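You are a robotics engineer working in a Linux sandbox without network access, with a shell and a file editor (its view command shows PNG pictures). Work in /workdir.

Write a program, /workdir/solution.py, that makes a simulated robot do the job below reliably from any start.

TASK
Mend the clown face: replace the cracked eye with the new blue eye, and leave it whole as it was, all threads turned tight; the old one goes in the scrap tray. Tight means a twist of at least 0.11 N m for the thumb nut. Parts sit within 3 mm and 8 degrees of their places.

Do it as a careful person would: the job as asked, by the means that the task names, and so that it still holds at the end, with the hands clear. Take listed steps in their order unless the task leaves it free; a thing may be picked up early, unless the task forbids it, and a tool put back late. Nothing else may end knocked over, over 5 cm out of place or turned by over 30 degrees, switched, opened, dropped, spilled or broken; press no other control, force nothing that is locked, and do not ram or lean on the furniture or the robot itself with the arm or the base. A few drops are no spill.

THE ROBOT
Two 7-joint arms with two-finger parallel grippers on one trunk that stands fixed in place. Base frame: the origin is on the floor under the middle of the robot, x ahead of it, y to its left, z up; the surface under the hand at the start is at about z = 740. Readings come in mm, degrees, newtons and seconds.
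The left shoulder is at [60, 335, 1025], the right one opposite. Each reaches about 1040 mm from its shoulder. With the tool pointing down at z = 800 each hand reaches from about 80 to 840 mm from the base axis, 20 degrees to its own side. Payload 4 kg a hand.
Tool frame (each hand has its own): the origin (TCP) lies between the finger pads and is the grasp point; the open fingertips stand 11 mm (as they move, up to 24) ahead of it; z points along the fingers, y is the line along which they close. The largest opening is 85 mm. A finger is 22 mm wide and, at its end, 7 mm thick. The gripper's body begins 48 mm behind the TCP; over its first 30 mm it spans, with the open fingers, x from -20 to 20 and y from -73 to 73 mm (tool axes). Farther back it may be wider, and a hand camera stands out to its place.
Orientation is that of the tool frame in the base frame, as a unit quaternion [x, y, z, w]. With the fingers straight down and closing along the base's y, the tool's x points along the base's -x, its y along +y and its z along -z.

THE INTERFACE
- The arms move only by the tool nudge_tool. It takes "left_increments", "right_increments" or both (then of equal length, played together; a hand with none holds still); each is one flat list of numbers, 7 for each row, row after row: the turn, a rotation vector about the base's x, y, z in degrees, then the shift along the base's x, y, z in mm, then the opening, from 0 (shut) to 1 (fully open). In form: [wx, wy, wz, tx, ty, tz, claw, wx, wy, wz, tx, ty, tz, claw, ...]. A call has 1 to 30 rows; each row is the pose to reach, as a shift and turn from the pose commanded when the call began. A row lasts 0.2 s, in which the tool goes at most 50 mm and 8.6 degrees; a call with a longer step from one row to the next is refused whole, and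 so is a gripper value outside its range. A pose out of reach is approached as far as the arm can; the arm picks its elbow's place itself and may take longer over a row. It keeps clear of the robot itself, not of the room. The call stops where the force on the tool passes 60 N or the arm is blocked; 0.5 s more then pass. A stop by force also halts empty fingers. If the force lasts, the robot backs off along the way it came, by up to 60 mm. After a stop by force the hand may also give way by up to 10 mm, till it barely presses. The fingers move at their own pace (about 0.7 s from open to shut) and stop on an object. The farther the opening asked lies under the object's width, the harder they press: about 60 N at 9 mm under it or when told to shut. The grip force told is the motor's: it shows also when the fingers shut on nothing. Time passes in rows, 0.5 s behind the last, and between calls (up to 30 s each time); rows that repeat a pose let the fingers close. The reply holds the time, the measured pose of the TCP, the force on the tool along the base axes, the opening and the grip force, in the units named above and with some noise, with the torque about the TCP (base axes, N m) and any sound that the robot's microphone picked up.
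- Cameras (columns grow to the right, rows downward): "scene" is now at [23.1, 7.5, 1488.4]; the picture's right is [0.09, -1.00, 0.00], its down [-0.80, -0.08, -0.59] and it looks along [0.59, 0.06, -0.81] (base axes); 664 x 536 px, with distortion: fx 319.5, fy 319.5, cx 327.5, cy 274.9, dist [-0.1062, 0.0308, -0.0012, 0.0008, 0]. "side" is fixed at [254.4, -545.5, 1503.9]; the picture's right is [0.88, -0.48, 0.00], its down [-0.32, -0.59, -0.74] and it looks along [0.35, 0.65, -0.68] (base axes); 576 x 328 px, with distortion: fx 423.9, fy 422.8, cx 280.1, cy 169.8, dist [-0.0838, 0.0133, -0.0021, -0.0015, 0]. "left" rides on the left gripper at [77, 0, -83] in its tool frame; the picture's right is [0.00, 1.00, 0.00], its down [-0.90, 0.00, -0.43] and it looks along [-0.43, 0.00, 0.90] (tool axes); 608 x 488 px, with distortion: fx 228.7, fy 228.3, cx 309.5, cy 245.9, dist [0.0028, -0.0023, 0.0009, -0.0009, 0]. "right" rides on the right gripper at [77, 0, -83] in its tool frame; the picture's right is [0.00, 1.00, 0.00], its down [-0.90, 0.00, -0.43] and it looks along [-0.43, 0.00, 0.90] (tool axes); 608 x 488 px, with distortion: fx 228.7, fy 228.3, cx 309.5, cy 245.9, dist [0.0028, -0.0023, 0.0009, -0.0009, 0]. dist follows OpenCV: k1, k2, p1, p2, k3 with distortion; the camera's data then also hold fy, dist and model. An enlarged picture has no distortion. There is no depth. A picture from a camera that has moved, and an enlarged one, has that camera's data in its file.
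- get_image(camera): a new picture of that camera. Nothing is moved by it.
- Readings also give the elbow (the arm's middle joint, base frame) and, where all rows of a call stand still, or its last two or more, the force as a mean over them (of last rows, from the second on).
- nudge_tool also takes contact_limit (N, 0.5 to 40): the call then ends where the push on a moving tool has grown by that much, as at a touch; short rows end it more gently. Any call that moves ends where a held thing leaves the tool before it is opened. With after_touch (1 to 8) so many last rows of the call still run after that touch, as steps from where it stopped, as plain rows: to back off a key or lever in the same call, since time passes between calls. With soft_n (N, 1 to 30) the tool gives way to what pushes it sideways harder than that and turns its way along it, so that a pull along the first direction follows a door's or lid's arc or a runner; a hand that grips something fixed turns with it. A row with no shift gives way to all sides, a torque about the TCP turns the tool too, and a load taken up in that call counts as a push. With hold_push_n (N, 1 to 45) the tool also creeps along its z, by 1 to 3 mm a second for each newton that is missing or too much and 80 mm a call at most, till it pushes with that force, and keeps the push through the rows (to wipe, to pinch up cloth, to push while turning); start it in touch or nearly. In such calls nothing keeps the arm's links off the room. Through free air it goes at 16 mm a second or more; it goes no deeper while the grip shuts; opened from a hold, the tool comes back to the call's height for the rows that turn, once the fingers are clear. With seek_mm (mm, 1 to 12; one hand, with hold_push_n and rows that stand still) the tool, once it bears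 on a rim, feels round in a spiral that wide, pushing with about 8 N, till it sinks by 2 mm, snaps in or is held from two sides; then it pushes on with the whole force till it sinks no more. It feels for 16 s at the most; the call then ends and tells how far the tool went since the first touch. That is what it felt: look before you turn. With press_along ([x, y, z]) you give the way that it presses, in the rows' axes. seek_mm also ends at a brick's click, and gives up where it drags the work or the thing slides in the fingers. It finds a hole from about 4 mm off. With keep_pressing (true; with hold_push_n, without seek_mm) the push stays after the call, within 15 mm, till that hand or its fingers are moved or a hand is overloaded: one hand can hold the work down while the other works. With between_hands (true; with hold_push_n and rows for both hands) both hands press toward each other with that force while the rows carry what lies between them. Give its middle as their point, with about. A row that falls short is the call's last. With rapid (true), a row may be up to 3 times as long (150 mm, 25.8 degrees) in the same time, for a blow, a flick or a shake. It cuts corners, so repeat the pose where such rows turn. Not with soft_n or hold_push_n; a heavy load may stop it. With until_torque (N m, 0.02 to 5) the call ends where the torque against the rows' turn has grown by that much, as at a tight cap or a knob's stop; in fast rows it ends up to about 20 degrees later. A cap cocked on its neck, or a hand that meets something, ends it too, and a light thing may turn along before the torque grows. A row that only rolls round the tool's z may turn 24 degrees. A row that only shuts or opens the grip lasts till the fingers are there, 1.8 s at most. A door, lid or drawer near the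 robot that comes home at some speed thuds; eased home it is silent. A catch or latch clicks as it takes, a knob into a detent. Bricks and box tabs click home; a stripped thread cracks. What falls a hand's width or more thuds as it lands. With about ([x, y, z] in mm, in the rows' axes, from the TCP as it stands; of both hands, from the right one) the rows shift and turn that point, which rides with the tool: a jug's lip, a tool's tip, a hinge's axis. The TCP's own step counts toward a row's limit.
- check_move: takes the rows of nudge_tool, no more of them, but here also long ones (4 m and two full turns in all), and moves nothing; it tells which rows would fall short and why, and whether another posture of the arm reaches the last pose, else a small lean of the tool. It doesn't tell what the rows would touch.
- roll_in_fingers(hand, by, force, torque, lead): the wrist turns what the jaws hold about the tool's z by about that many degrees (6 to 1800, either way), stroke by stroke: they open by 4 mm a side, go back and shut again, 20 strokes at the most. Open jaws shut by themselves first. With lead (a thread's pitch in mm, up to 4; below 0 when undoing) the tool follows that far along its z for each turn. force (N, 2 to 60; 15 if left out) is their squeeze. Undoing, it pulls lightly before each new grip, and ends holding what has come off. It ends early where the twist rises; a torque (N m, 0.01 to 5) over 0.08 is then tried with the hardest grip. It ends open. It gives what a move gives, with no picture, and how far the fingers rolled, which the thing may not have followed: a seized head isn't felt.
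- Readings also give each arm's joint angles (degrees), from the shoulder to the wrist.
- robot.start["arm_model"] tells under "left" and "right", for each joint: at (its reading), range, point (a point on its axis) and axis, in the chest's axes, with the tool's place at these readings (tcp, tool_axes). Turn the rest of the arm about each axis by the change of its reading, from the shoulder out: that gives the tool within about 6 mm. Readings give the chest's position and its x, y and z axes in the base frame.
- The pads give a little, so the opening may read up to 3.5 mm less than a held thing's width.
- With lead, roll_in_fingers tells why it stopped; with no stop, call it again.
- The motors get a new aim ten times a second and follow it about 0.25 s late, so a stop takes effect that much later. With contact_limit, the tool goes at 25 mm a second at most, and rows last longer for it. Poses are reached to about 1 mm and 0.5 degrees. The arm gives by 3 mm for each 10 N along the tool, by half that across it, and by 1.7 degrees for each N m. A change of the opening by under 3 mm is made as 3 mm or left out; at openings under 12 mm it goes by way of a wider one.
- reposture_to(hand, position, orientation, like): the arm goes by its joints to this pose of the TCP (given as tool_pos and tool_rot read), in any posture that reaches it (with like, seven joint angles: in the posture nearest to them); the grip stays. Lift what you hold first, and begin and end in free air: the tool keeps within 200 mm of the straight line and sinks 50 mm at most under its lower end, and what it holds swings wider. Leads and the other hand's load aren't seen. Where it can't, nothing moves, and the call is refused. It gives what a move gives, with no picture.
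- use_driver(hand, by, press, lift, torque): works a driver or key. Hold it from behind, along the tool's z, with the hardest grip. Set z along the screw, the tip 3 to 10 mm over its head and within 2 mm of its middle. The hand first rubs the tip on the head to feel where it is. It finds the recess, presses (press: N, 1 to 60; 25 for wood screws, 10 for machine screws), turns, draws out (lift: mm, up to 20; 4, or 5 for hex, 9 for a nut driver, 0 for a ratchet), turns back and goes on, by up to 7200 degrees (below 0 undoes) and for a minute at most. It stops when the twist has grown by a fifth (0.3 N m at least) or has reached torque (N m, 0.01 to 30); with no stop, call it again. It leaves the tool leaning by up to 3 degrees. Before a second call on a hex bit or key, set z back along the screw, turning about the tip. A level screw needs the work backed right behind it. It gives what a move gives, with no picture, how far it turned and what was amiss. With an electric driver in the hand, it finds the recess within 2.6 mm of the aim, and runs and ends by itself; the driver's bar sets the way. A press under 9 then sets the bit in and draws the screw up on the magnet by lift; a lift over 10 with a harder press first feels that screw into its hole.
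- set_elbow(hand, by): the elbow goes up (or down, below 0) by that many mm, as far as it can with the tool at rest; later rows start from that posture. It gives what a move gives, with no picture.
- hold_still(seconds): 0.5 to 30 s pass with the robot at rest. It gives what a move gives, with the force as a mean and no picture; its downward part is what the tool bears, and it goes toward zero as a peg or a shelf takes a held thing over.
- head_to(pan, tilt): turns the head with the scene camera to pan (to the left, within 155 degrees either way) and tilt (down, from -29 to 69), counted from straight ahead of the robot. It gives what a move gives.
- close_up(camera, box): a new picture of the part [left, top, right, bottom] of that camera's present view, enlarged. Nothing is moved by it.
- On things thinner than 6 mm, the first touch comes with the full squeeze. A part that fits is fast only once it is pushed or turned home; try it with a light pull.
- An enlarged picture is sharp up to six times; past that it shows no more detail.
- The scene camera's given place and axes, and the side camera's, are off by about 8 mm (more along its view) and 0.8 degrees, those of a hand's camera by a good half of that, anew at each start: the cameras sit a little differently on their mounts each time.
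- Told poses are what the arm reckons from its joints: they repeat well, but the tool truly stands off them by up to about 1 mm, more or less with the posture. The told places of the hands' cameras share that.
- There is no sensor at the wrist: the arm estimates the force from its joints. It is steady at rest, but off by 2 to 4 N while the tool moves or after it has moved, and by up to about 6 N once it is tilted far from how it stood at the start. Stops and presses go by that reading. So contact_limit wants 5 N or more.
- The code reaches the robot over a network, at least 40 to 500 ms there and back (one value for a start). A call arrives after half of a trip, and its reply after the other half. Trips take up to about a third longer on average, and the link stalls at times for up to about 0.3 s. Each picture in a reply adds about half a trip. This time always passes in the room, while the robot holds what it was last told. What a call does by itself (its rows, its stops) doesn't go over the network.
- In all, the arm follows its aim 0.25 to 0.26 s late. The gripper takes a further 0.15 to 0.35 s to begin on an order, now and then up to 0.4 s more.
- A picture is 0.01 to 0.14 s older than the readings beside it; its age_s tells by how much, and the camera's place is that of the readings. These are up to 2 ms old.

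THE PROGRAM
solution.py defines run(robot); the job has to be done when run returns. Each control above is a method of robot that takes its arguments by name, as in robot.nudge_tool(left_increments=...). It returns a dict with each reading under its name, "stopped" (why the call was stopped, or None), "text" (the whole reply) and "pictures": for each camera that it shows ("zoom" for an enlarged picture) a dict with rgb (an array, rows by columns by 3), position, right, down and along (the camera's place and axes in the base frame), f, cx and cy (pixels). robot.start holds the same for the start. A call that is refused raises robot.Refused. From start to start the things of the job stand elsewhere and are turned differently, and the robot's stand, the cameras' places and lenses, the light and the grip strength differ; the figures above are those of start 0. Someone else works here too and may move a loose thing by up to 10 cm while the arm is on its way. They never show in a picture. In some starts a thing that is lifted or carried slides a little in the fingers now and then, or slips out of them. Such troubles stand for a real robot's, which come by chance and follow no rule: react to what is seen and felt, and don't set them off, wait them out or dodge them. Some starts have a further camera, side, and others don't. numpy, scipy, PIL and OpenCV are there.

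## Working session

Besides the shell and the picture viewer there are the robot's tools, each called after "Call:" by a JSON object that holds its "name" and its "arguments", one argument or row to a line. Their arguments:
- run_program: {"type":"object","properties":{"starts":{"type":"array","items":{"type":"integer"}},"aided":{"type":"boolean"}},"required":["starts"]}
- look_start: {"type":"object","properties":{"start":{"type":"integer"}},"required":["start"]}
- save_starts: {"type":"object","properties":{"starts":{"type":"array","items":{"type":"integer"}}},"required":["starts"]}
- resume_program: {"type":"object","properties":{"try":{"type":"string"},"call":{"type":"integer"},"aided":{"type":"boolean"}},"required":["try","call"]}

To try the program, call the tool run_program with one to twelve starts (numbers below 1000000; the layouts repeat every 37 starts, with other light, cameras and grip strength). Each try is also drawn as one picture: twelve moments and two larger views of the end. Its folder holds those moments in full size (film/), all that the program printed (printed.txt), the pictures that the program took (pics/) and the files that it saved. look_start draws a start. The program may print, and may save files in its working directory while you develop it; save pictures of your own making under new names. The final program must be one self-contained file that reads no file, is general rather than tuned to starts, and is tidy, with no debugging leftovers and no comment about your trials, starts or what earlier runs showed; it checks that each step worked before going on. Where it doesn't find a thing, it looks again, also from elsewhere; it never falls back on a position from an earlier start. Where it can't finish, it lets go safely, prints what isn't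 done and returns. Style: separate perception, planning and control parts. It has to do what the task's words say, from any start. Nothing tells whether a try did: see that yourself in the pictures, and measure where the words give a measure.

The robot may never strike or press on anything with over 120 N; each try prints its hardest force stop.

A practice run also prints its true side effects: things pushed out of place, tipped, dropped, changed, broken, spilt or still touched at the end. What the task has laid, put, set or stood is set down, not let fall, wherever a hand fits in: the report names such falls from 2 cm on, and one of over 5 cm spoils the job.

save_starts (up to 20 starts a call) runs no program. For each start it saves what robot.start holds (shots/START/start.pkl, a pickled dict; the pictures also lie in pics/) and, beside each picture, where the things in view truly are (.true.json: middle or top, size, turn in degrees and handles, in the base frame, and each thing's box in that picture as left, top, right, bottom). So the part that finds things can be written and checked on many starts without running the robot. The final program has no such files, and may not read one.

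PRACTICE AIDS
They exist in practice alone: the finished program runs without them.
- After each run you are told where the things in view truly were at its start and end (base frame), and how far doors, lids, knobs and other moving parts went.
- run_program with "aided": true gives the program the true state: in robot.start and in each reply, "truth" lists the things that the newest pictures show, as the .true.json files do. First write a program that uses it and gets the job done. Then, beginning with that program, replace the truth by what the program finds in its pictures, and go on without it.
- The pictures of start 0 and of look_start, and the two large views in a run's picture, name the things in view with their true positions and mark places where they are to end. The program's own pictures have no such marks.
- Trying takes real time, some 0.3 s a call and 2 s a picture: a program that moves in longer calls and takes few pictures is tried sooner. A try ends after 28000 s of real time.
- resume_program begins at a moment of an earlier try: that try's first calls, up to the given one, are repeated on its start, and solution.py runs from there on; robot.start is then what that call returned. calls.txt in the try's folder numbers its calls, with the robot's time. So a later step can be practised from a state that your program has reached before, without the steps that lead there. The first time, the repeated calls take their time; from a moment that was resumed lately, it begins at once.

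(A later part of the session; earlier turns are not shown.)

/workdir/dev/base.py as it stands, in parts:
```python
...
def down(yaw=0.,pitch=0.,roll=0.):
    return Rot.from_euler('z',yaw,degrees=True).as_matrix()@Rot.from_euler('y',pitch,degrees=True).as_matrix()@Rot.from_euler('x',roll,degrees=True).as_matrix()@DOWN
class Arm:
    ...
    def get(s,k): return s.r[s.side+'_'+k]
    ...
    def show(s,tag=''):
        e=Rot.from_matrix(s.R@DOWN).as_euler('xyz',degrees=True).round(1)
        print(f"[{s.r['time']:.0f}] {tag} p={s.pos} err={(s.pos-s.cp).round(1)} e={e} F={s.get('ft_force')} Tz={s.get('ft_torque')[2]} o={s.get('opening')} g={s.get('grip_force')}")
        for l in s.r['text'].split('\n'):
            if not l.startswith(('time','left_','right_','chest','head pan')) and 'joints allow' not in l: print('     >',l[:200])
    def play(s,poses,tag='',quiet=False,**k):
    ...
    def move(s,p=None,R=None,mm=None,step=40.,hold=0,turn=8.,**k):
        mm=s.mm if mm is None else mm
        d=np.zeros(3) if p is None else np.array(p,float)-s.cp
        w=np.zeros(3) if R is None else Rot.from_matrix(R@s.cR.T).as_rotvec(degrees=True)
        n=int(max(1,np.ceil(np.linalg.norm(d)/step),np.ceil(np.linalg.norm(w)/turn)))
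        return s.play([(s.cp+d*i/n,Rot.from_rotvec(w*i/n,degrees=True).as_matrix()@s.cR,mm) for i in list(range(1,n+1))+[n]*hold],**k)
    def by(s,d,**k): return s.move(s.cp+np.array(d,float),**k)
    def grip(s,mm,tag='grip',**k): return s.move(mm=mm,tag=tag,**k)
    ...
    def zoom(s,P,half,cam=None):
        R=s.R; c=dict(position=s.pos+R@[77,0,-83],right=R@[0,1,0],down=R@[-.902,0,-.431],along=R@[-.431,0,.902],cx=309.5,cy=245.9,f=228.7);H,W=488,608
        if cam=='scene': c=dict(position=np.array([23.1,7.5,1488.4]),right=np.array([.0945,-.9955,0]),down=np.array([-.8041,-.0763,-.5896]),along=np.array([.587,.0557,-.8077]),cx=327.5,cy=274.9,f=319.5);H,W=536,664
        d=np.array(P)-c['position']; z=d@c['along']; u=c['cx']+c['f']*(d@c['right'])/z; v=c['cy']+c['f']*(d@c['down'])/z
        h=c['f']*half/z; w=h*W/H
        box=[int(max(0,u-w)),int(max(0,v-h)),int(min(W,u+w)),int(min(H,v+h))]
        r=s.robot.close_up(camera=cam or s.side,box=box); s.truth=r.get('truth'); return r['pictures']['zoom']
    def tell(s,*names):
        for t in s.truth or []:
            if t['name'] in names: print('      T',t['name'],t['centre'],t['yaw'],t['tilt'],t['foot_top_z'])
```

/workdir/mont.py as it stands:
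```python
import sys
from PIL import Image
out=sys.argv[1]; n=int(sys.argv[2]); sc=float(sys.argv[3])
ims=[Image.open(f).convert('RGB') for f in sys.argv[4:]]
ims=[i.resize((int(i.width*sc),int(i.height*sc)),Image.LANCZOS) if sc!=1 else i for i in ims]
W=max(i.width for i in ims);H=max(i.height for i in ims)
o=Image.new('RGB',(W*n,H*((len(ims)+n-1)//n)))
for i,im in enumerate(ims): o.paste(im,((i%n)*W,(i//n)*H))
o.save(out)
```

Call:
{"name": "resume_program", "arguments": {
  "try": "009_start0",
  "call": 50,
  "aided": true
}}

```text
start 0: the program ran to its end; ended at 210 s after 49 calls; force stops 0; side effects: none; picture: runs/010_start0/film.png
truly, at the start (base frame, mm): blue eye middle [614.0, -47.0, 804.0], turned -90.0 degrees; blue eye middle [492.0, 14.0, 757.0], turned 76.0 degrees; face plate middle [605.0, -65.0, 818.0], turned -90.0 degrees; cracked eye middle [614.0, -83.0, 804.0], turned -90.0 degrees; mend scrap top [593.0, 78.0, 744.0], turned -128.0 degrees; pinned hair strip middle [541.0, 254.0, 756.0], turned 0.0 degrees; pinned hair strip middle [485.0, 254.0, 756.0], turned 0.0 degrees; pinned hair strip middle [597.0, 254.0, 756.0], turned 0.0 degrees; scrap tray middle [593.0, 78.0, 751.0], turned -128.0 degrees; pinned hair strip middle [653.0, 254.0, 756.0], turned 0.0 degrees; pinned hair strip middle [709.0, 254.0, 756.0], turned 0.0 degrees; pinned hair strip middle [765.0, 254.0, 756.0], turned 0.0 degrees; leaflet middle [843.0, -70.0, 873.0], turned -84.0 degrees
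truly, at the end (base frame, mm): blue eye middle [614.0, -47.0, 804.0], turned -90.0 degrees; blue eye middle [493.0, 15.0, 757.0], turned 76.0 degrees; eye clamp middle [455.0, -10.0, 747.0], turned -89.0 degrees; thumb nut middle [452.0, -80.0, 745.0], turned 1.0 degrees; face plate middle [490.0, -201.0, 766.0], turned -90.0 degrees; cracked eye middle [594.0, 79.0, 761.0], turned -90.0 degrees; mend scrap top [593.0, 78.0, 744.0], turned -128.0 degrees; scrap tray middle [593.0, 78.0, 751.0], turned -128.0 degrees; leaflet middle [843.0, -70.0, 873.0], turned -84.0 degrees; pinned hair strip middle [485.0, 254.0, 756.0], turned 0.0 degrees; pinned hair strip middle [541.0, 254.0, 756.0], turned 0.0 degrees; pinned hair strip middle [597.0, 254.0, 756.0], turned 0.0 degrees; pinned hair strip middle [653.0, 254.0, 756.0], turned 0.0 degrees; pinned hair strip middle [709.0, 254.0, 756.0], turned 0.0 degrees; pinned hair strip middle [765.0, 254.0, 756.0], turned 0.0 degrees
] e=[ 0.3 -0.3  0.3] F=[0.2, 0.0, -0.7] Tz=0.02 o=18.0 g=59.4
     > stopped in row 6 (right hand): the force on the tool changed by as much as was asked; the commanded pose now lies on the row's line, as far along as the tool got
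[184] grip p=[440.8 -10.5 765.2] err=[ 0.8 -0.5 -0.1] e=[ 0.3 -0.3  0.2] F=[0.6, 0.1, -0.8] Tz=0.06 o=26.6 g=0.0
[185]  p=[440.9 -10.6 815.2] err=[ 0.9 -0.6 -0.1] e=[ 0.3 -0.   0.2] F=[0.8, -0.2, -0.6] Tz=-0.11 o=26.3 g=0.1
      T eye clamp [455.0, -10.0, 747.0] -89.0 7 [738.0, 756.0]
[186]  p=[531.  -10.1 849.6] err=[ 1.  -0.1 -0.4] e=[0.3 0.2 0.3] F=[0.7, -0.8, -1.5] Tz=0.06 o=26.6 g=0.0
[188]  p=[670.4 -65.8 879.7] err=[ 0.4 -0.8 -0.3] e=[0.3 0.1 0.2] F=[-0.1, -0.6, -0.6] Tz=0.06 o=26.3 g=0.0
[190]  p=[614.6 -83.6 859.7] err=[ 0.6 -0.6 -0.3] e=[ -0.1  -0.1 -60.1] F=[0.0, 0.6, -1.8] Tz=-0.07 o=26.3 g=0.1
[192]  p=[614.7 -83.7 826.3] err=[ 0.7 -0.7 -0.7] e=[ -0.1  -0.1 -59.8] F=[0.3, 0.2, 0.2] Tz=0.17 o=26.6 g=0.1
[194] grip p=[614.7 -83.7 826.6] err=[ 0.7 -0.7 -0.4] e=[ -0.1  -0.1 -59.8] F=[0.2, 0.6, 0.5] Tz=0.17 o=19.4 g=59.4
[196]  p=[615.1 -83.3 836.6] err=[ 1.1 -0.3 -0.4] e=[ -0.1  -0.1 -59.8] F=[1.0, 0.2, -1.7] Tz=0.0 o=19.4 g=59.9
[197]  p=[614.6 -83.1 867.3] err=[ 0.6 -0.1  0.3] e=[ -0.1  -0.1 -59.8] F=[0.7, 1.2, -1.7] Tz=0.05 o=19.4 g=59.8
      T cracked eye [614.0, -82.0, 845.0] -90.0 0 [828.0, 863.0]
[199]  p=[594.4  77.6 869.8] err=[ 1.4 -0.4 -0.2] e=[ -0.1  -0.2 -60. ] F=[0.6, -0.2, -1.0] Tz=0.0 o=19.4 g=59.7
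[200]  p=[593.8  77.8 795.3] err=[ 0.8 -0.2  0.3] e=[  0.    0.  -59.9] F=[-0.4, 0.0, -0.8] Tz=-0.03 o=19.4 g=59.8
[202]  p=[594.3  77.6 783.8] err=[ 1.3 -0.4  0. ] e=[ -0.1  -0.1 -59.9] F=[0.5, -0.5, -0.3] Tz=-0.12 o=19.4 g=60.0
     > stopped in row 7 (right hand): the force on the tool changed by as much as was asked; the commanded pose now lies on the row's line, as far along as the tool got
[203] grip p=[594.3  77.6 783.8] err=[ 1.3 -0.4  0. ] e=[ -0.1  -0.1 -59.9] F=[0.8, -0.1, -1.2] Tz=-0.12 o=28.4 g=0.1
[204]  p=[593.5  77.3 843.4] err=[ 0.5 -0.7 -0.4] e=[ -0.1  -0.1 -59.9] F=[1.5, -1.1, -1.1] Tz=-0.01 o=28.4 g=0.0
      T cracked eye [594.0, 79.0, 761.0] -90.0 0 [744.0, 779.0]
[207]  p=[593.4  77.9 879.9] err=[ 0.4 -0.1 -0.1] e=[-0.1  0.   0.3] F=[0.9, -0.3, -0.4] Tz=-0.08 o=28.4 g=0.0
[208]  p=[670.8 -64.9 879.9] err=[ 0.8  0.1 -0.1] e=[0.1 0.2 0.2] F=[-0.6, 0.1, 0.3] Tz=-0.05 o=28.4 g=0.0
[210]  p=[600.7 -65.6 869.9] err=[ 0.7 -0.6 -0.1] e=[-0.1 -0.2  0.1] F=[0.5, -1.0, -0.3] Tz=-0.03 o=28.4 g=0.0
```

```bash
cd /workdir; head -32 runs/010_start0/printed.txt | cut -c1-130;  python3 mont.py m0.png 4 0.8 $(ls runs/010_start0/pics/*zoom.png)
```

```text
[157]  p=[583.1 -66.3 842.6] err=[ 0.1 -0.8  0.8] e=[ 0.1 -0.1  0.2] F=[-0.4, 0.0, -1.1] Tz=-0.09 o=18.7 g=60.1
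[159]  p=[583.4 -66.1 863.3] err=[ 0.4 -0.6  1.5] e=[ 0.1 -0.1  0.2] F=[-0.5, -0.4, -0.1] Tz=0.04 o=18.7 g=60.2
      T thumb nut [585.0, -66.0, 845.0] 1.0 0 [839.0, 850.0]
[160]  p=[450.4 -80.6 861.7] err=[ 0.4 -0.6  1.7] e=[ 0.1 -0.2  0.2] F=[-0.2, -0.9, -0.1] Tz=-0.22 o=18.7 g=60.1
[162]  p=[450.8 -80.6 776.1] err=[ 0.8 -0.6  1.1] e=[ 0.1 -0.1  0.2] F=[1.2, 1.6, -0.5] Tz=0.22 o=18.7 g=60.1
[164]  p=[451.  -80.6 764.3] err=[ 1.  -0.6  0. ] e=[ 0.1 -0.1  0.2] F=[-0.3, -0.1, -1.3] Tz=-0.04 o=18.7 g=59.1
     > stopped in row 7 (right hand): the force on the tool changed by as much as was asked; the commanded pose now lies on the ro
[165] grip p=[451.1 -80.6 764.3] err=[ 1.1 -0.6  0. ] e=[ 0.1 -0.1  0.2] F=[-0.6, -0.2, -2.1] Tz=-0.04 o=25.6 g=0.2
[166]  p=[450.7 -80.4 814.8] err=[ 0.7 -0.4  0.5] e=[ 0.1 -0.1  0.2] F=[0.6, -0.1, 0.3] Tz=-0.01 o=25.6 g=0.1
      T thumb nut [452.0, -80.0, 745.0] 1.0 0 [740.0, 751.0]
[168]  p=[670.3 -65.2 879.7] err=[ 0.3 -0.2 -0.3] e=[0.1 0.1 0.2] F=[-1.2, -0.4, -1.1] Tz=0.0 o=25.6 g=0.0
[170]  p=[590.3 -65.7 860.3] err=[ 0.3 -0.7  0.3] e=[ 0.1 -0.3  0.2] F=[1.3, -0.4, 0.1] Tz=-0.02 o=25.6 g=0.0
[170]  p=[586.7 -65.  859.8] err=[ 0.7  0.  -0.2] e=[ 0.1 -0.1  0.2] F=[1.9, 0.1, -0.1] Tz=0.07 o=25.6 g=0.1
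[173]  p=[586.9 -65.1 817.2] err=[ 0.9 -0.1 -0.3] e=[ 0.1 -0.   0.2] F=[0.0, -0.7, 1.3] Tz=0.05 o=25.6 g=0.2
[174] grip p=[586.9 -65.2 817.5] err=[ 0.9 -0.2  0. ] e=[ 0.1 -0.1  0.2] F=[-0.2, -0.9, 1.5] Tz=0.04 o=18.0 g=59.5
      T eye clamp [602.0, -65.0, 798.0] -90.0 0 [793.0, 802.0]
[176]  p=[586.7 -65.4 827.1] err=[ 0.7 -0.4 -0.4] e=[ 0.1 -0.1  0.2] F=[0.5, -0.1, -0.1] Tz=-0.05 o=18.0 g=59.0
[178]  p=[587.1 -65.8 857.3] err=[ 1.1 -0.8 -0.2] e=[ 0.1 -0.   0.2] F=[-0.1, -0.5, -1.0] Tz=-0.06 o=18.0 g=59.7
      T blue eye [614.0, -47.0, 804.0] -90.0 0 [787.0, 822.0]
      T blue eye [492.0, 14.0, 757.0] 76.0 0 [740.0, 775.0]
      T eye clamp [602.0, -65.0, 838.0] -89.0 0 [833.0, 842.0]
      T cracked eye [614.0, -83.0, 804.0] -90.0 0 [787.0, 822.0]
[180]  p=[440.2 -11.1 860. ] err=[ 0.2 -1.1  0. ] e=[-0.  -0.2  0.1] F=[0.6, -1.6, 0.6] Tz=0.06 o=18.0 g=60.0
[181]  p=[441.3  -9.7 775. ] err=[1.3 0.3 0. ] e=[ 0.1 -0.1  0.2] F=[0.2, 1.1, 0.6] Tz=0.02 o=18.0 g=60.1
[183]  p=[440.8  -9.7 765.3] err=[0.8 0.3 0. ] e=[ 0.3 -0.3  0.3] F=[0.2, 0.0, -0.7] Tz=0.02 o=18.0 g=59.4
     > stopped in row 6 (right hand): the force on the tool changed by as much as was asked; the commanded pose now lies on the ro
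[184] grip p=[440.8 -10.5 765.2] err=[ 0.8 -0.5 -0.1] e=[ 0.3 -0.3  0.2] F=[0.6, 0.1, -0.8] Tz=0.06 o=26.6 g=0.0
[185]  p=[440.9 -10.6 815.2] err=[ 0.9 -0.6 -0.1] e=[ 0.3 -0.   0.2] F=[0.8, -0.2, -0.6] Tz=-0.11 o=26.3 g=0.1
      T eye clamp [455.0, -10.0, 747.0] -89.0 7 [738.0, 756.0]
[186]  p=[531.  -10.1 849.6] err=[ 1.  -0.1 -0.4] e=[0.3 0.2 0.3] F=[0.7, -0.8, -1.5] Tz=0.06 o=26.6 g=0.0
[188]  p=[670.4 -65.8 879.7] err=[ 0.4 -0.8 -0.3] e=[0.3 0.1 0.2] F=[-0.1, -0.6, -0.6] Tz=0.06 o=26.3 g=0.0
[190]  p=[614.6 -83.6 859.7] err=[ 0.6 -0.6 -0.3] e=[ -0.1  -0.1 -60.1] F=[0.0, 0.6, -1.8] Tz=-0.07 o=26.3 g=0.1
```

View /workdir/m0.png

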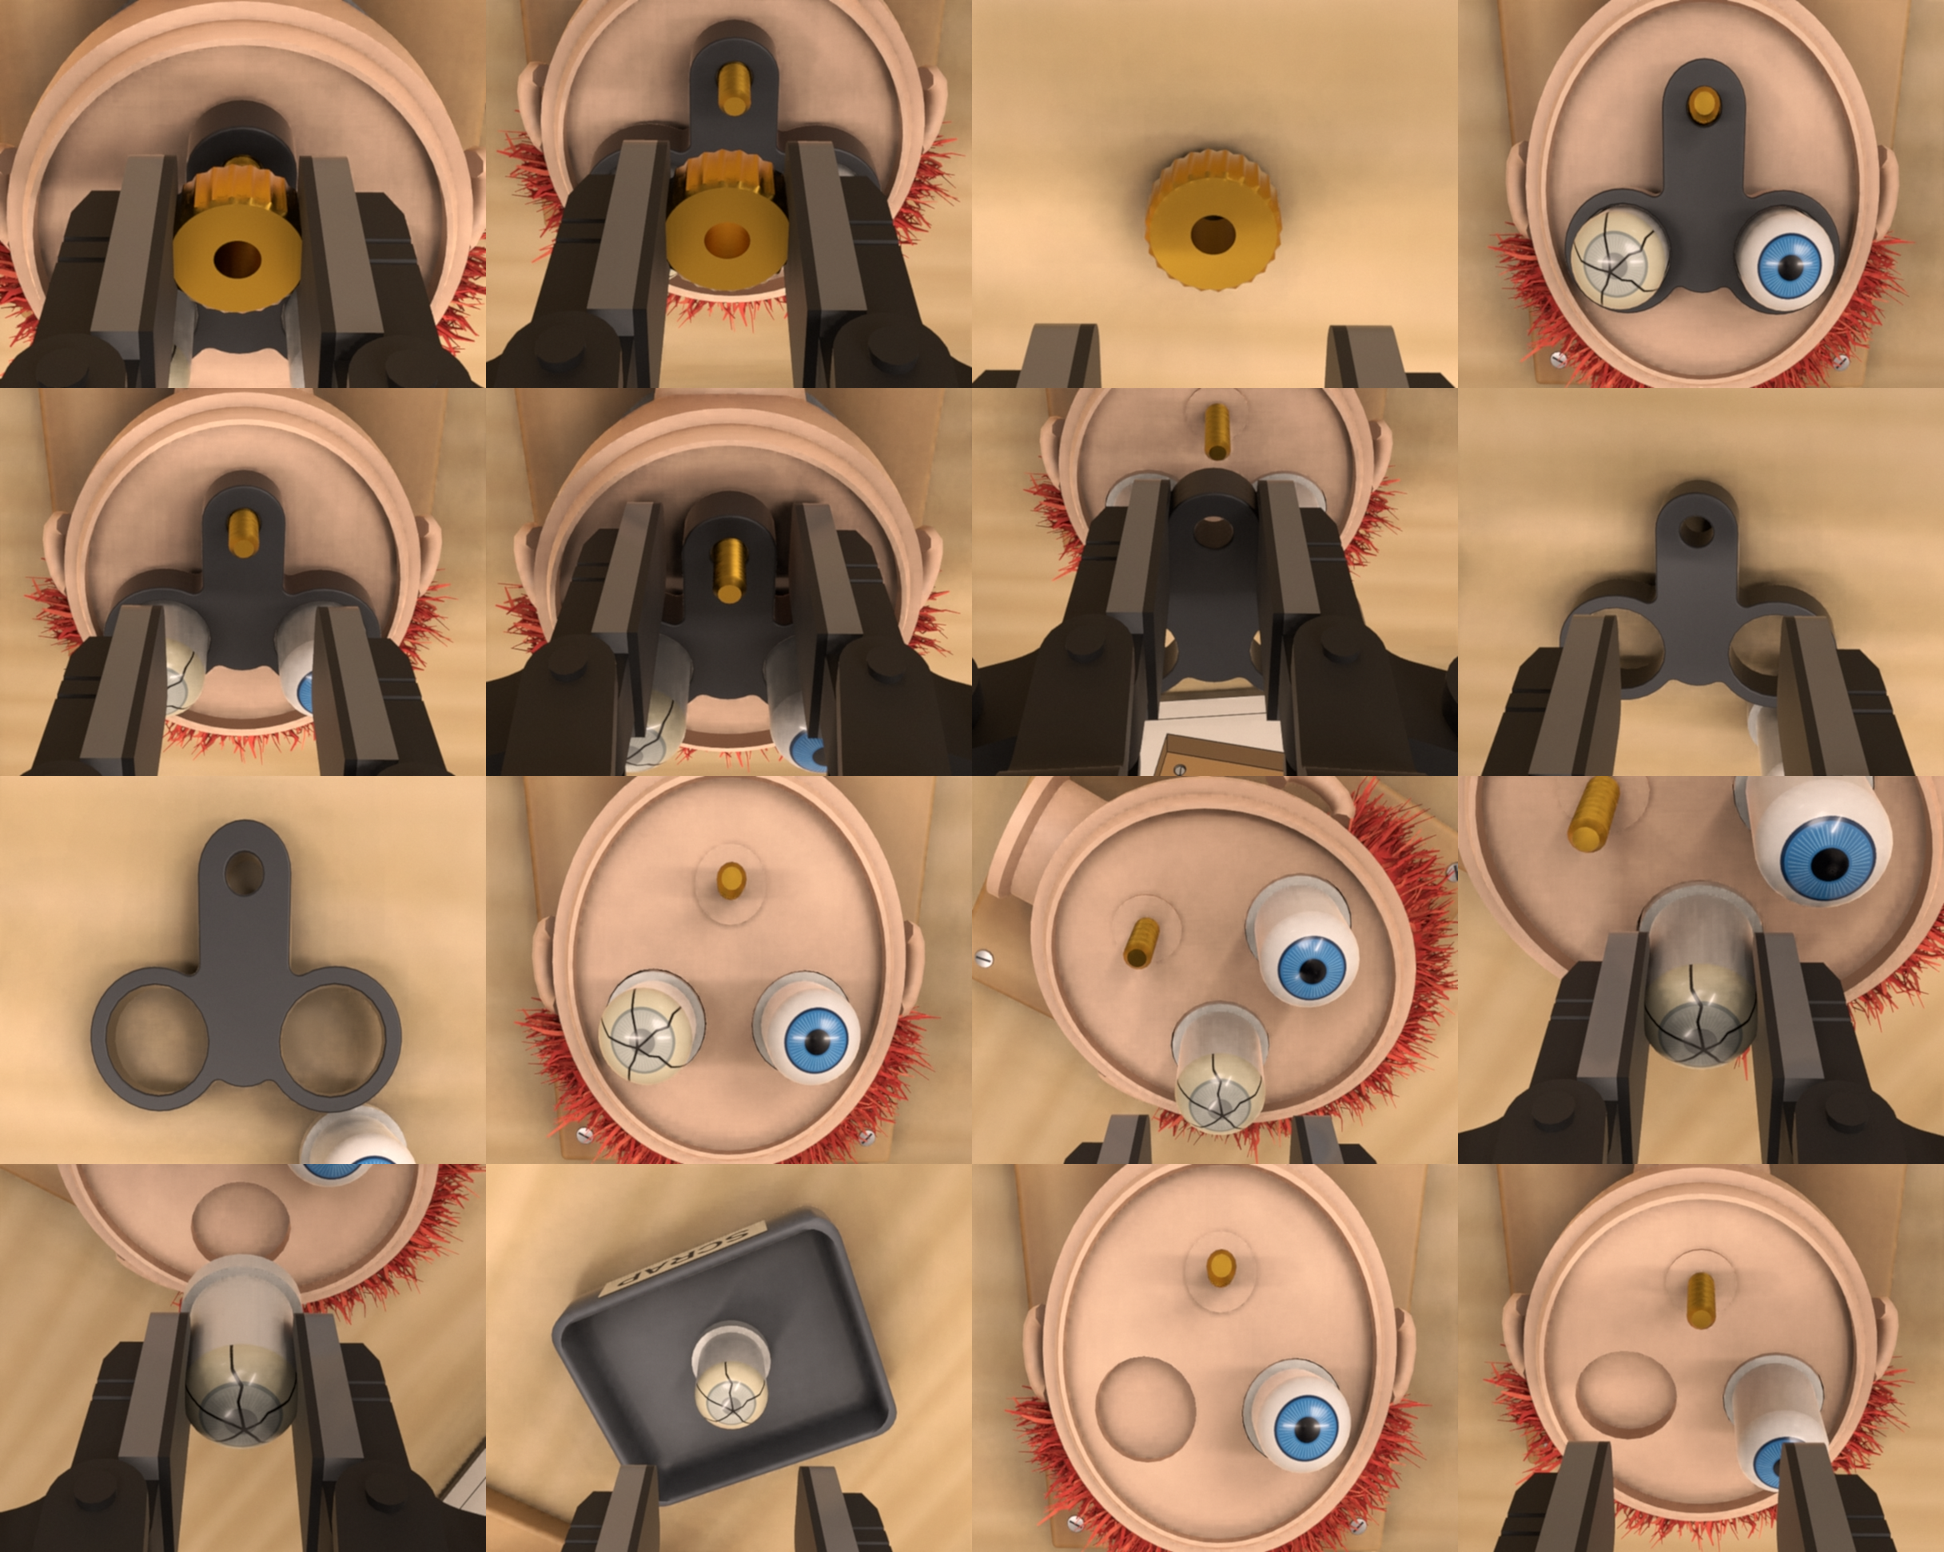

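```bash
cd /workdir
tail -1 runs/010_start0/calls.txt; cat > dev/x.py <<'E'
def probe(a,P,z0,z1,offs,tag):
    for o in offs:
        q=np.array([P[0]+o[0],P[1]+o[1]])
        a.move([*q,z0],quiet=True); a.move([*q,z1],contact_limit=5,step=2,quiet=True)
        print(tag,o,'stop at',a.pos,a.get('ft_force'),bool(a.r['stopped']),[l for l in a.r['text'].split('\n') if 'heard' in l])
        a.move([*q,z0],step=8,quiet=True)
def run(robot):
    a=Arm(robot,'right',mm=28,R=down())
    a.move([440,-10,860],quiet=True); a.move([440,-10,765],step=20,quiet=True); a.grip(5,quiet=True); a.by([0,0,12],quiet=True); a.move([410,-10,780],quiet=True)
    a.move([410,-10,755],contact_limit=5,step=3); a.grip(26,quiet=True); a.by([0,0,60],quiet=True); a.zoom([425,-10,745],45); a.tell('eye clamp','blue eye')
    a.move([493,15,830],down(-60),mm=30,quiet=True); a.zoom([493,15,757],35); a.move([493,15,780],step=15,quiet=True); a.grip(8)
    a.by([0,0,90],quiet=True); a.move([614,-83,850],quiet=True); a.zoom([614,-83,810],35); a.tell('blue eye')
    probe(a,[614,-83],838,824,[(2,0),(1,0),(-1,0),(-2,0),(0,1),(0,2),(0,-1),(0,-2)],'eye')
    a.move([614,-83,838],quiet=True);a.move([614,-83,822],contact_limit=5,step=2); a.grip(26,quiet=True); a.by([0,0,40],quiet=True); a.zoom([602,-65,798],45); a.tell('blue eye')
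    a.move([410,-10,860],down(),quiet=True); a.move([410,-10,764.5],step=20,quiet=True); a.grip(5)
    a.by([0,0,100],quiet=True); a.move([586.5,-65,855],quiet=True); a.zoom([596,-65,820],40); a.tell('eye clamp')
    probe(a,[586.5,-65],850,812,[(2,0),(1,0),(-1,0),(-2,0),(0,1),(0,2),(0,-1),(0,-2)],'clamp')
    a.move([586.5,-65,850],quiet=True);a.move([586.5,-65,812],contact_limit=5,step=2); a.grip(26,quiet=True); a.by([0,0,50],quiet=True); a.zoom([602,-65,798],45); a.tell('blue eye','eye clamp')
    a.move([451.5,-80,860],down(),quiet=True); a.move([451.5,-80,765.5],step=20,quiet=True); a.grip(8)
    a.by([0,0,90],quiet=True); a.move([584,-65,850],quiet=True); a.zoom([584,-65,820],30); a.tell('thumb nut')
    probe(a,[584,-65],843,828,[(2,0),(1,0),(-1,0),(-2,0),(0,1),(0,2),(0,-1),(0,-2),(0,0)],'nut')
    a.zoom([584,-65,820],30); a.tell('thumb nut')
E
cat dev/base.py dev/x.py > solution.py
```

```text
99 209.6 s close_up
```

Call:
{"name": "resume_program", "arguments": {
  "try": "010_start0",
  "call": 99,
  "aided": true
}}

```text
start 0: the program ran to its end; ended at 361 s after 114 calls; force stops 0; side effects: mend nut is still touched; picture: runs/011_start0/film.png
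truly, at the start (base frame, mm): blue eye middle [614.0, -47.0, 804.0], turned -90.0 degrees; blue eye middle [492.0, 14.0, 757.0], turned 76.0 degrees; face plate middle [605.0, -65.0, 818.0], turned -90.0 degrees; cracked eye middle [614.0, -83.0, 804.0], turned -90.0 degrees; mend scrap top [593.0, 78.0, 744.0], turned -128.0 degrees; pinned hair strip middle [541.0, 254.0, 756.0], turned 0.0 degrees; pinned hair strip middle [485.0, 254.0, 756.0], turned 0.0 degrees; pinned hair strip middle [597.0, 254.0, 756.0], turned 0.0 degrees; scrap tray middle [593.0, 78.0, 751.0], turned -128.0 degrees; pinned hair strip middle [653.0, 254.0, 756.0], turned 0.0 degrees; pinned hair strip middle [709.0, 254.0, 756.0], turned 0.0 degrees; pinned hair strip middle [765.0, 254.0, 756.0], turned 0.0 degrees; leaflet middle [843.0, -70.0, 873.0], turned -84.0 degrees
truly, at the end (base frame, mm): blue eye middle [614.0, -47.0, 804.0], turned -101.0 degrees; blue eye middle [615.0, -83.0, 804.0], turned 78.0 degrees; eye clamp middle [602.0, -65.0, 798.0], turned -90.0 degrees; thumb nut middle [584.0, -65.0, 822.0], turned 5.0 degrees; face plate middle [490.0, -201.0, 766.0], turned -90.0 degrees; cracked eye middle [594.0, 79.0, 761.0], turned -90.0 degrees; mend scrap top [593.0, 78.0, 744.0], turned -128.0 degrees; scrap tray middle [593.0, 78.0, 751.0], turned -128.0 degrees; leaflet middle [843.0, -70.0, 873.0], turned -84.0 degrees; pinned hair strip middle [485.0, 254.0, 756.0], turned 0.0 degrees; pinned hair strip middle [541.0, 254.0, 756.0], turned 0.0 degrees; pinned hair strip middle [597.0, 254.0, 756.0], turned 0.0 degrees; pinned hair strip middle [653.0, 254.0, 756.0], turned 0.0 degrees; pinned hair strip middle [709.0, 254.0, 756.0], turned 0.0 degrees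; pinned hair strip middle [765.0, 254.0, 756.0], turned 0.0 degrees
stop at [614.  -83.5 826.8] [-0.7, 1.5, 1.3] True []
eye (0, -2) stop at [614.9 -83.4 831. ] [0.5, 0.2, 0.5] True []
[262]  p=[614.3 -82.5 827. ] err=[0.3 0.5 0. ] e=[ -0.2   0.  -59.8] F=[0.0, 0.6, 0.9] Tz=-0.01 o=20.2 g=59.6
     > stopped in row 8 (right hand): the force on the tool changed by as much as was asked; the commanded pose now lies on the row's line, as far along as the tool got
      T blue eye [614.0, -47.0, 804.0] -90.0 0 [787.0, 822.0]
      T blue eye [614.0, -82.0, 804.0] 76.0 0 [787.0, 822.0]
[271] grip p=[410.   -9.8 764.4] err=[ 0.   0.2 -0.1] e=[-0.3 -0.2 -0.2] F=[0.4, 0.0, -0.6] Tz=0.1 o=18.0 g=59.9
      T eye clamp [603.0, -65.0, 835.0] -90.0 0 [831.0, 840.0]
clamp (2, 0) stop at [588.7 -64.4 840.4] [-1.0, 0.9, 1.1] True []
clamp (1, 0) stop at [587.6 -65.  836.4] [0.1, 1.0, 0.5] True []
clamp (-1, 0) stop at [586.5 -64.9 817.4] [1.0, 0.3, 0.6] True []
clamp (-2, 0) stop at [585.  -65.1 817.4] [0.5, 0.9, 1.2] True []
clamp (0, 1) stop at [586.8 -63.9 835.9] [0.7, -0.3, 1.8] True []
clamp (0, 2) stop at [586.7 -63.4 836.5] [0.8, 1.1, -0.4] True []
clamp (0, -1) stop at [587.1 -65.5 836.5] [0.5, 0.1, 1.0] True []
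clamp (0, -2) stop at [587.4 -66.9 837.1] [0.1, -0.8, 0.7] True []
[318]  p=[587.  -64.6 835.9] err=[0.5 0.4 0. ] e=[-0.1  0.1 -0.2] F=[0.0, -0.5, -0.5] Tz=0.12 o=18.0 g=60.3
     > stopped in row 10 (right hand): the force on the tool changed by as much as was asked; the commanded pose now lies on the row's line, as far along as the tool got
      T blue eye [614.0, -47.0, 804.0] -101.0 0 [787.0, 822.0]
      T blue eye [615.0, -83.0, 804.0] 78.0 0 [787.0, 822.0]
      T eye clamp [602.0, -65.0, 798.0] -90.0 0 [793.0, 802.0]
[325] grip p=[452.  -79.9 765.5] err=[0.5 0.1 0. ] e=[-0.2  0.1 -0.2] F=[0.6, -0.3, -1.2] Tz=-0.01 o=18.7 g=59.5
      T thumb nut [584.0, -65.0, 831.0] 1.0 0 [826.0, 837.0]
nut (2, 0) stop at [586.3 -64.4 838.4] [0.4, -0.5, 1.1] True []
nut (1, 0) stop at [585.  -64.7 838. ] [0.6, 0.6, 0.7] True []
nut (-1, 0) stop at [583.8 -64.7 833.6] [1.1, 0.4, 0.4] True []
nut (-2, 0) stop at [583.2 -64.8 833.5] [3.6, 0.4, 0.1] True []
nut (0, 1) stop at [584.2 -63.1 838.3] [0.7, 0.7, 1.0] True []
nut (0, 2) stop at [584.2 -62.4 838.4] [-0.3, 1.1, -0.1] True []
nut (0, -1) stop at [583.9 -65.1 837.4] [-0.5, 0.5, 0.1] True []
nut (0, -2) stop at [584.  -67.  838.4] [-0.4, 0.2, 0.7] True []
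nut (0, 0) stop at [583.7 -64.8 833.7] [-0.2, 1.8, 1.5] True []
      T thumb nut [584.0, -65.0, 822.0] 5.0 0 [817.0, 828.0]
```

```bash
cd /workdir; head -32 runs/011_start0/printed.txt | cut -c1-130
```

```text
[218]  p=[410.7  -9.9 764.8] err=[0.7 0.1 0. ] e=[-0.1  0.1  0.2] F=[0.9, -0.1, -1.1] Tz=-0.07 o=18.0 g=59.6
     > stopped in row 8 (right hand): the force on the tool changed by as much as was asked; the commanded pose now lies on the ro
      T blue eye [614.0, -47.0, 804.0] -90.0 0 [787.0, 822.0]
      T blue eye [493.0, 15.0, 757.0] 76.0 0 [740.0, 775.0]
      T eye clamp [426.0, -10.0, 744.0] -90.0 0 [740.0, 749.0]
[226] grip p=[493.7  15.3 780. ] err=[0.7 0.3 0. ] e=[ -0.2   0.  -59.8] F=[-0.8, 0.3, -0.4] Tz=-0.05 o=20.2 g=60.4
      T blue eye [614.0, -47.0, 804.0] -90.0 0 [787.0, 822.0]
      T blue eye [614.0, -83.0, 827.0] 76.0 0 [810.0, 845.0]
eye (2, 0) stop at [616.6 -82.3 832. ] [0.4, 0.7, 1.0] True []
eye (1, 0) stop at [615.3 -82.3 831.4] [-0.3, 0.5, 0.8] True []
eye (-1, 0) stop at [613.7 -82.8 827.2] [0.5, -0.4, 1.1] True []
eye (-2, 0) stop at [613.3 -83.3 827. ] [0.8, -0.6, 0.7] True []
eye (0, 1) stop at [614.4 -82.  830.5] [0.1, -0.8, -0.7] True []
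eye (0, 2) stop at [614.9 -80.5 832.2] [-0.7, 0.1, 0.9] True []
eye (0, -1) stop at [614.  -83.5 826.8] [-0.7, 1.5, 1.3] True []
eye (0, -2) stop at [614.9 -83.4 831. ] [0.5, 0.2, 0.5] True []
[262]  p=[614.3 -82.5 827. ] err=[0.3 0.5 0. ] e=[ -0.2   0.  -59.8] F=[0.0, 0.6, 0.9] Tz=-0.01 o=20.2 g=59.6
     > stopped in row 8 (right hand): the force on the tool changed by as much as was asked; the commanded pose now lies on the ro
      T blue eye [614.0, -47.0, 804.0] -90.0 0 [787.0, 822.0]
      T blue eye [614.0, -82.0, 804.0] 76.0 0 [787.0, 822.0]
[271] grip p=[410.   -9.8 764.4] err=[ 0.   0.2 -0.1] e=[-0.3 -0.2 -0.2] F=[0.4, 0.0, -0.6] Tz=0.1 o=18.0 g=59.9
      T eye clamp [603.0, -65.0, 835.0] -90.0 0 [831.0, 840.0]
clamp (2, 0) stop at [588.7 -64.4 840.4] [-1.0, 0.9, 1.1] True []
clamp (1, 0) stop at [587.6 -65.  836.4] [0.1, 1.0, 0.5] True []
clamp (-1, 0) stop at [586.5 -64.9 817.4] [1.0, 0.3, 0.6] True []
clamp (-2, 0) stop at [585.  -65.1 817.4] [0.5, 0.9, 1.2] True []
clamp (0, 1) stop at [586.8 -63.9 835.9] [0.7, -0.3, 1.8] True []
clamp (0, 2) stop at [586.7 -63.4 836.5] [0.8, 1.1, -0.4] True []
clamp (0, -1) stop at [587.1 -65.5 836.5] [0.5, 0.1, 1.0] True []
clamp (0, -2) stop at [587.4 -66.9 837.1] [0.1, -0.8, 0.7] True []
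[318]  p=[587.  -64.6 835.9] err=[0.5 0.4 0. ] e=[-0.1  0.1 -0.2] F=[0.0, -0.5, -0.5] Tz=0.12 o=18.0 g=60.3
     > stopped in row 10 (right hand): the force on the tool changed by as much as was asked; the commanded pose now lies on the r
```

```bash
cd /workdir
tail -1 runs/011_start0/calls.txt; cat > dev/x.py <<'E'
def run(robot):
    a=Arm(robot,'right',mm=8,R=down(),p=[584,-65,843])
    N=np.array([584.,-65,0]); A=38; D=5
    a.move([586,-63.5,843],quiet=True); a.move([586,-63.5,828],contact_limit=5,step=2)
    a.r=robot.nudge_tool(right_increments=[0,0,0,0,0,0,8/85]*2,hold_push_n=6,seek_mm=4); a.show('seek'); print(a.r['text'][-600:])
    a.cp=a.pos; a.zoom(N+[0,0,810],30); a.tell('thumb nut')
    a.move(hold=3)
    a.grip(24)
    def at(yaw,z,mm): return (N+[0,0,z]+down(yaw)@[D,0,0],down(yaw),mm)
    z=832.5
    p,R,_=at(A,z,0); a.move(p,R); a.zoom(N+[0,0,810],30); a.tell('thumb nut')
    for i in range(8):
        rows=[]
        for j in range(3):
            rows+=[at(A,z,12)]+[at(A-A*k/2,z-.2*k,12) for k in (1,2,3,4)]; z-=.17
            rows+=[at(-A,z,24)]+[at(-A+A*k/2,z,24) for k in (1,2,3,4)]
        a.play(rows,tag=f'strokes {i}')
        if i%2==0: a.zoom(N+[0,0,810],30); a.tell('thumb nut')
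    for i in range(8):
        a.play([at(A,z,12)]*3,tag='shut')
        a.play([at(A-A*k/4,z,12) for k in range(1,9)]+[at(-A,z,12)]*3,tag='turn')
        a.zoom(N+[0,0,810],30); a.tell('thumb nut')
        a.play([at(-A,z,24)]+[at(-A+A*k/2,z,24) for k in (1,2,3,4)],quiet=True)
E
cat dev/base.py dev/x.py > solution.py
```

```text
213 361.2 s close_up
```

Call:
{"name": "resume_program", "arguments": {
  "try": "011_start0",
  "call": 213,
  "aided": true
}}

```text
start 0: the program ran to its end; ended at 517 s after 52 calls; force stops 0; side effects: none; picture: runs/012_start0/film.png
truly, at the start (base frame, mm): blue eye middle [614.0, -47.0, 804.0], turned -90.0 degrees; blue eye middle [492.0, 14.0, 757.0], turned 76.0 degrees; face plate middle [605.0, -65.0, 818.0], turned -90.0 degrees; cracked eye middle [614.0, -83.0, 804.0], turned -90.0 degrees; mend scrap top [593.0, 78.0, 744.0], turned -128.0 degrees; pinned hair strip middle [541.0, 254.0, 756.0], turned 0.0 degrees; pinned hair strip middle [485.0, 254.0, 756.0], turned 0.0 degrees; pinned hair strip middle [597.0, 254.0, 756.0], turned 0.0 degrees; scrap tray middle [593.0, 78.0, 751.0], turned -128.0 degrees; pinned hair strip middle [653.0, 254.0, 756.0], turned 0.0 degrees; pinned hair strip middle [709.0, 254.0, 756.0], turned 0.0 degrees; pinned hair strip middle [765.0, 254.0, 756.0], turned 0.0 degrees; leaflet middle [843.0, -70.0, 873.0], turned -84.0 degrees
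truly, at the end (base frame, mm): blue eye middle [614.0, -47.0, 804.0], turned -101.0 degrees; blue eye middle [614.0, -83.0, 804.0], turned 78.0 degrees; eye clamp middle [602.0, -65.0, 797.0], turned -90.0 degrees; thumb nut middle [584.0, -65.0, 807.0], turned -9.0 degrees; face plate middle [490.0, -201.0, 766.0], turned -90.0 degrees; cracked eye middle [594.0, 79.0, 761.0], turned -90.0 degrees; mend scrap top [593.0, 78.0, 744.0], turned -128.0 degrees; scrap tray middle [593.0, 78.0, 751.0], turned -128.0 degrees; leaflet middle [843.0, -70.0, 873.0], turned -84.0 degrees; pinned hair strip middle [485.0, 254.0, 756.0], turned 0.0 degrees; pinned hair strip middle [541.0, 254.0, 756.0], turned 0.0 degrees; pinned hair strip middle [597.0, 254.0, 756.0], turned 0.0 degrees; pinned hair strip middle [653.0, 254.0, 756.0], turned 0.0 degrees; pinned hair strip middle [709.0, 254.0, 756.0], turned 0.0 degrees; pinned hair strip middle [765.0, 254.0, 756.0], turned 0.0 degrees
] -123.0 0 [804.0, 815.0]
[458] strokes 7 p=[580.5 -68.2 827.2] err=[ 0.4 -0.1 -1.2] e=[-0.5 -0.2 38.2] F=[0.3, 0.4, -0.5] Tz=-0.12 o=23.8 g=0.0
[459] shut p=[580.2 -67.5 827.3] err=[ 0.1  0.6 -1.1] e=[-0.4 -0.2 38.1] F=[-0.2, 2.6, -0.7] Tz=-0.06 o=17.6 g=29.5
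[463] turn p=[580.3 -61.7 826.9] err=[ 0.2  0.2 -1.5] e=[ -0.9   0.1 -38.3] F=[0.1, 0.2, -2.9] Tz=-0.05 o=17.6 g=29.8
      T thumb nut [584.0, -65.0, 808.0] -61.0 0 [803.0, 814.0]
[468] shut p=[579.8 -67.7 827.8] err=[-0.3  0.4 -0.6] e=[-0.7 -0.4 38.1] F=[-0.2, 2.4, 1.1] Tz=-0.04 o=18.7 g=34.6
[470] turn p=[580.6 -61.6 827.8] err=[ 0.5  0.3 -0.6] e=[ -0.8  -0.  -38.2] F=[0.9, 1.7, -0.4] Tz=0.1 o=18.7 g=34.6
      T thumb nut [584.0, -65.0, 808.0] -138.0 0 [803.0, 814.0]
[475] shut p=[579.6 -68.1 828.5] err=[-0.5 -0.   0.1] e=[-0.6  0.1 37.7] F=[-0.2, 1.1, 0.3] Tz=0.04 o=18.7 g=37.1
[478] turn p=[579.8 -61.1 828.3] err=[-0.3  0.8 -0.1] e=[ -0.7  -0.1 -38.2] F=[0.6, 2.9, -0.6] Tz=0.03 o=18.7 g=37.1
      T thumb nut [584.0, -65.0, 808.0] 146.0 0 [802.0, 813.0]
[482] shut p=[579.6 -68.  828.1] err=[-0.5  0.1 -0.3] e=[-0.6 -0.  37.8] F=[0.8, 1.5, 0.4] Tz=-0.14 o=17.6 g=30.0
[485] turn p=[579.8 -61.2 828. ] err=[-0.3  0.7 -0.4] e=[ -0.7   0.1 -37.9] F=[1.8, 2.7, -0.2] Tz=-0.06 o=17.6 g=29.5
      T thumb nut [584.0, -65.0, 808.0] 75.0 0 [802.0, 813.0]
[490] shut p=[579.7 -68.  828.1] err=[-0.4  0.1 -0.3] e=[-0.6 -0.  37.9] F=[0.1, -0.3, -0.6] Tz=-0.08 o=18.7 g=35.4
[493] turn p=[579.6 -61.2 827.8] err=[-0.5  0.7 -0.6] e=[ -0.6   0.  -37.9] F=[0.7, 2.2, 0.2] Tz=-0.03 o=18.7 g=35.0
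      T thumb nut [584.0, -65.0, 808.0] 0.0 0 [802.0, 813.0]
[497] shut p=[580.  -67.7 827.9] err=[-0.1  0.4 -0.5] e=[-0.5 -0.1 37.8] F=[1.2, 0.9, -0.2] Tz=0.08 o=18.7 g=35.8
[500] turn p=[579.9 -61.2 827.7] err=[-0.2  0.7 -0.7] e=[ -0.7  -0.2 -37.8] F=[0.6, 1.0, 1.1] Tz=0.16 o=18.4 g=33.3
      T thumb nut [584.0, -65.0, 807.0] -8.0 0 [802.0, 813.0]
[504] shut p=[579.6 -67.9 828.2] err=[-0.5  0.2 -0.2] e=[-0.5 -0.1 37.8] F=[-0.4, 0.6, -0.9] Tz=0.06 o=18.7 g=35.1
[507] turn p=[579.6 -61.2 828. ] err=[-0.5  0.7 -0.4] e=[ -0.8   0.1 -37.7] F=[1.3, 2.8, -1.4] Tz=0.22 o=18.4 g=31.5
      T thumb nut [584.0, -65.0, 807.0] -8.0 0 [802.0, 813.0]
[511] shut p=[580.  -67.5 828.5] err=[-0.1  0.6  0.1] e=[-0.7  0.  37.8] F=[-0.6, 1.2, -0.9] Tz=-0.07 o=18.7 g=36.0
[514] turn p=[579.7 -61.  828.2] err=[-0.4  0.9 -0.2] e=[ -0.6   0.  -37.9] F=[0.1, 1.6, -1.1] Tz=0.16 o=18.4 g=31.7
      T thumb nut [584.0, -65.0, 807.0] -9.0 0 [802.0, 813.0]
```

```bash
cd /workdir; head -42 runs/012_start0/printed.txt | cut -c1-230
```

```text
[364]  p=[586.5 -62.6 838.8] err=[0.5 0.9 0. ] e=[-0.1 -0.1 -0.2] F=[-0.4, -0.2, 0.0] Tz=0.03 o=18.7 g=59.5
     > stopped in row 6 (right hand): the force on the tool changed by as much as was asked; the commanded pose now lies on the row's line, as far along as the tool got
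[369] seek p=[583.7 -64.5 833.6] err=[-2.3 -1.  -5.2] e=[-0.9 -0.1 -0.2] F=[0.5, -0.1, -0.3] Tz=-0.05 o=18.7 g=60.1
     > the right tool went since the first touch: [-2.8, -1.8, -5.0]
     > stopped in row 2 (right hand): it sank and bears again, or is held from two sides; the commanded pose is now the measured one
ight_mean force: [-0.32, -0.56, 4.73]
right_ft_torque: [-0.03, -0.07, -0.05]
right_opening: 18.7
right_grip_force: 60.1
right_joint angles: [9.7, 54.7, -37.4, 70.3, 33.8, 66.0, 130.8]
right_elbow: [397.8, -279.0, 1270.9]
right joints allow a turn about the tool's z of: [360.0, -50.0]
the right tool went since the first touch: [-2.8, -1.8, -5.0]
chest position: [0.1, -0.1, 1024.8]
chest axes: [[1.0, 0.0, 0.0], [0.0, 1.0, 0.0], [0.0, 0.0, 1.0]]
head pan, tilt: [5.4, 53.9]
stopped in row 2 (right hand): it sank and bears again, or is held from two sides; the commanded pose is now the measured one
      T thumb nut [584.0, -65.0, 813.0] 6.0 0 [808.0, 819.0]
[370]  p=[583.7 -64.5 833.6] err=[0. 0. 0.] e=[-0.9 -0.1 -0.2] F=[0.5, 0.1, -0.5] Tz=-0.05 o=18.7 g=59.1
[372] grip p=[583.7 -64.5 833.6] err=[0. 0. 0.] e=[-0.9 -0.1 -0.2] F=[0.1, 0.3, -0.4] Tz=-0.03 o=24.5 g=0.1
[373]  p=[579.5 -68.3 832.1] err=[-0.6 -0.2 -0.4] e=[-0.8 -0.2 37.8] F=[1.1, -0.6, -0.1] Tz=-0.05 o=24.5 g=0.1
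      T thumb nut [584.0, -65.0, 813.0] 6.0 0 [808.0, 819.0]
[384] strokes 0 p=[580.3 -68.4 831. ] err=[ 0.2 -0.3 -1. ] e=[-1.  -0.  37.8] F=[1.3, 0.1, -0.2] Tz=-0.07 o=23.8 g=0.1
      T thumb nut [584.0, -65.0, 813.0] 147.0 0 [807.0, 818.0]
[395] strokes 1 p=[580.6 -68.3 831.4] err=[ 0.5 -0.2 -0.1] e=[-1.  -0.  38.1] F=[1.5, 1.6, 0.4] Tz=0.01 o=24.1 g=0.0
[406] strokes 2 p=[580.1 -68.1 830.6] err=[ 0.  -0.  -0.4] e=[-1.  -0.1 38.2] F=[0.1, -0.7, -1.3] Tz=-0.14 o=23.8 g=0.1
      T thumb nut [584.0, -65.0, 812.0] 57.0 0 [806.0, 817.0]
[416] strokes 3 p=[579.9 -68.1 830. ] err=[-0.2 -0.  -0.5] e=[-1.  -0.1 38.2] F=[2.0, 0.0, -0.1] Tz=0.02 o=23.8 g=0.1
[426] strokes 4 p=[580.3 -68.1 829.8] err=[ 0.2 -0.  -0.2] e=[-1.  -0.1 38.2] F=[0.0, -0.1, -0.4] Tz=-0.1 o=23.8 g=0.2
      T thumb nut [584.0, -65.0, 810.0] -33.0 0 [805.0, 816.0]
[436] strokes 5 p=[580.9 -67.7 828.8] err=[ 0.8  0.4 -0.6] e=[-0.9 -0.2 38.1] F=[0.5, -0.3, -1.1] Tz=0.04 o=23.8 g=0.0
[447] strokes 6 p=[580.3 -68.1 828.7] err=[ 0.2 -0.  -0.2] e=[-1.1 -0.2 37.8] F=[0.6, -0.9, -0.4] Tz=0.05 o=23.8 g=0.0
      T thumb nut [584.0, -65.0, 809.0] -123.0 0 [804.0, 815.0]
[458] strokes 7 p=[580.5 -68.2 827.2] err=[ 0.4 -0.1 -1.2] e=[-0.5 -0.2 38.2] F=[0.3, 0.4, -0.5] Tz=-0.12 o=23.8 g=0.0
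[459] shut p=[580.2 -67.5 827.3] err=[ 0.1  0.6 -1.1] e=[-0.4 -0.2 38.1] F=[-0.2, 2.6, -0.7] Tz=-0.06 o=17.6 g=29.5
[463] turn p=[580.3 -61.7 826.9] err=[ 0.2  0.2 -1.5] e=[ -0.9   0.1 -38.3] F=[0.1, 0.2, -2.9] Tz=-0.05 o=17.6 g=29.8
      T thumb nut [584.0, -65.0, 808.0] -61.0 0 [803.0, 814.0]
[468] shut p=[579.8 -67.7 827.8] err=[-0.3  0.4 -0.6] e=[-0.7 -0.4 38.1] F=[-0.2, 2.4, 1.1] Tz=-0.04 o=18.7 g=34.6
[470] turn p=[580.6 -61.6 827.8] err=[ 0.5  0.3 -0.6] e=[ -0.8  -0.  -38.2] F=[0.9, 1.7, -0.4] Tz=0.1 o=18.7 g=34.6
      T thumb nut [584.0, -65.0, 808.0] -138.0 0 [803.0, 814.0]
[475] shut p=[579.6 -68.1 828.5] err=[-0.5 -0.   0.1] e=[-0.6  0.1 37.7] F=[-0.2, 1.1, 0.3] Tz=0.04 o=18.7 g=37.1
[478] turn p=[579.8 -61.1 828.3] err=[-0.3  0.8 -0.1] e=[ -0.7  -0.1 -38.2] F=[0.6, 2.9, -0.6] Tz=0.03 o=18.7 g=37.1
```

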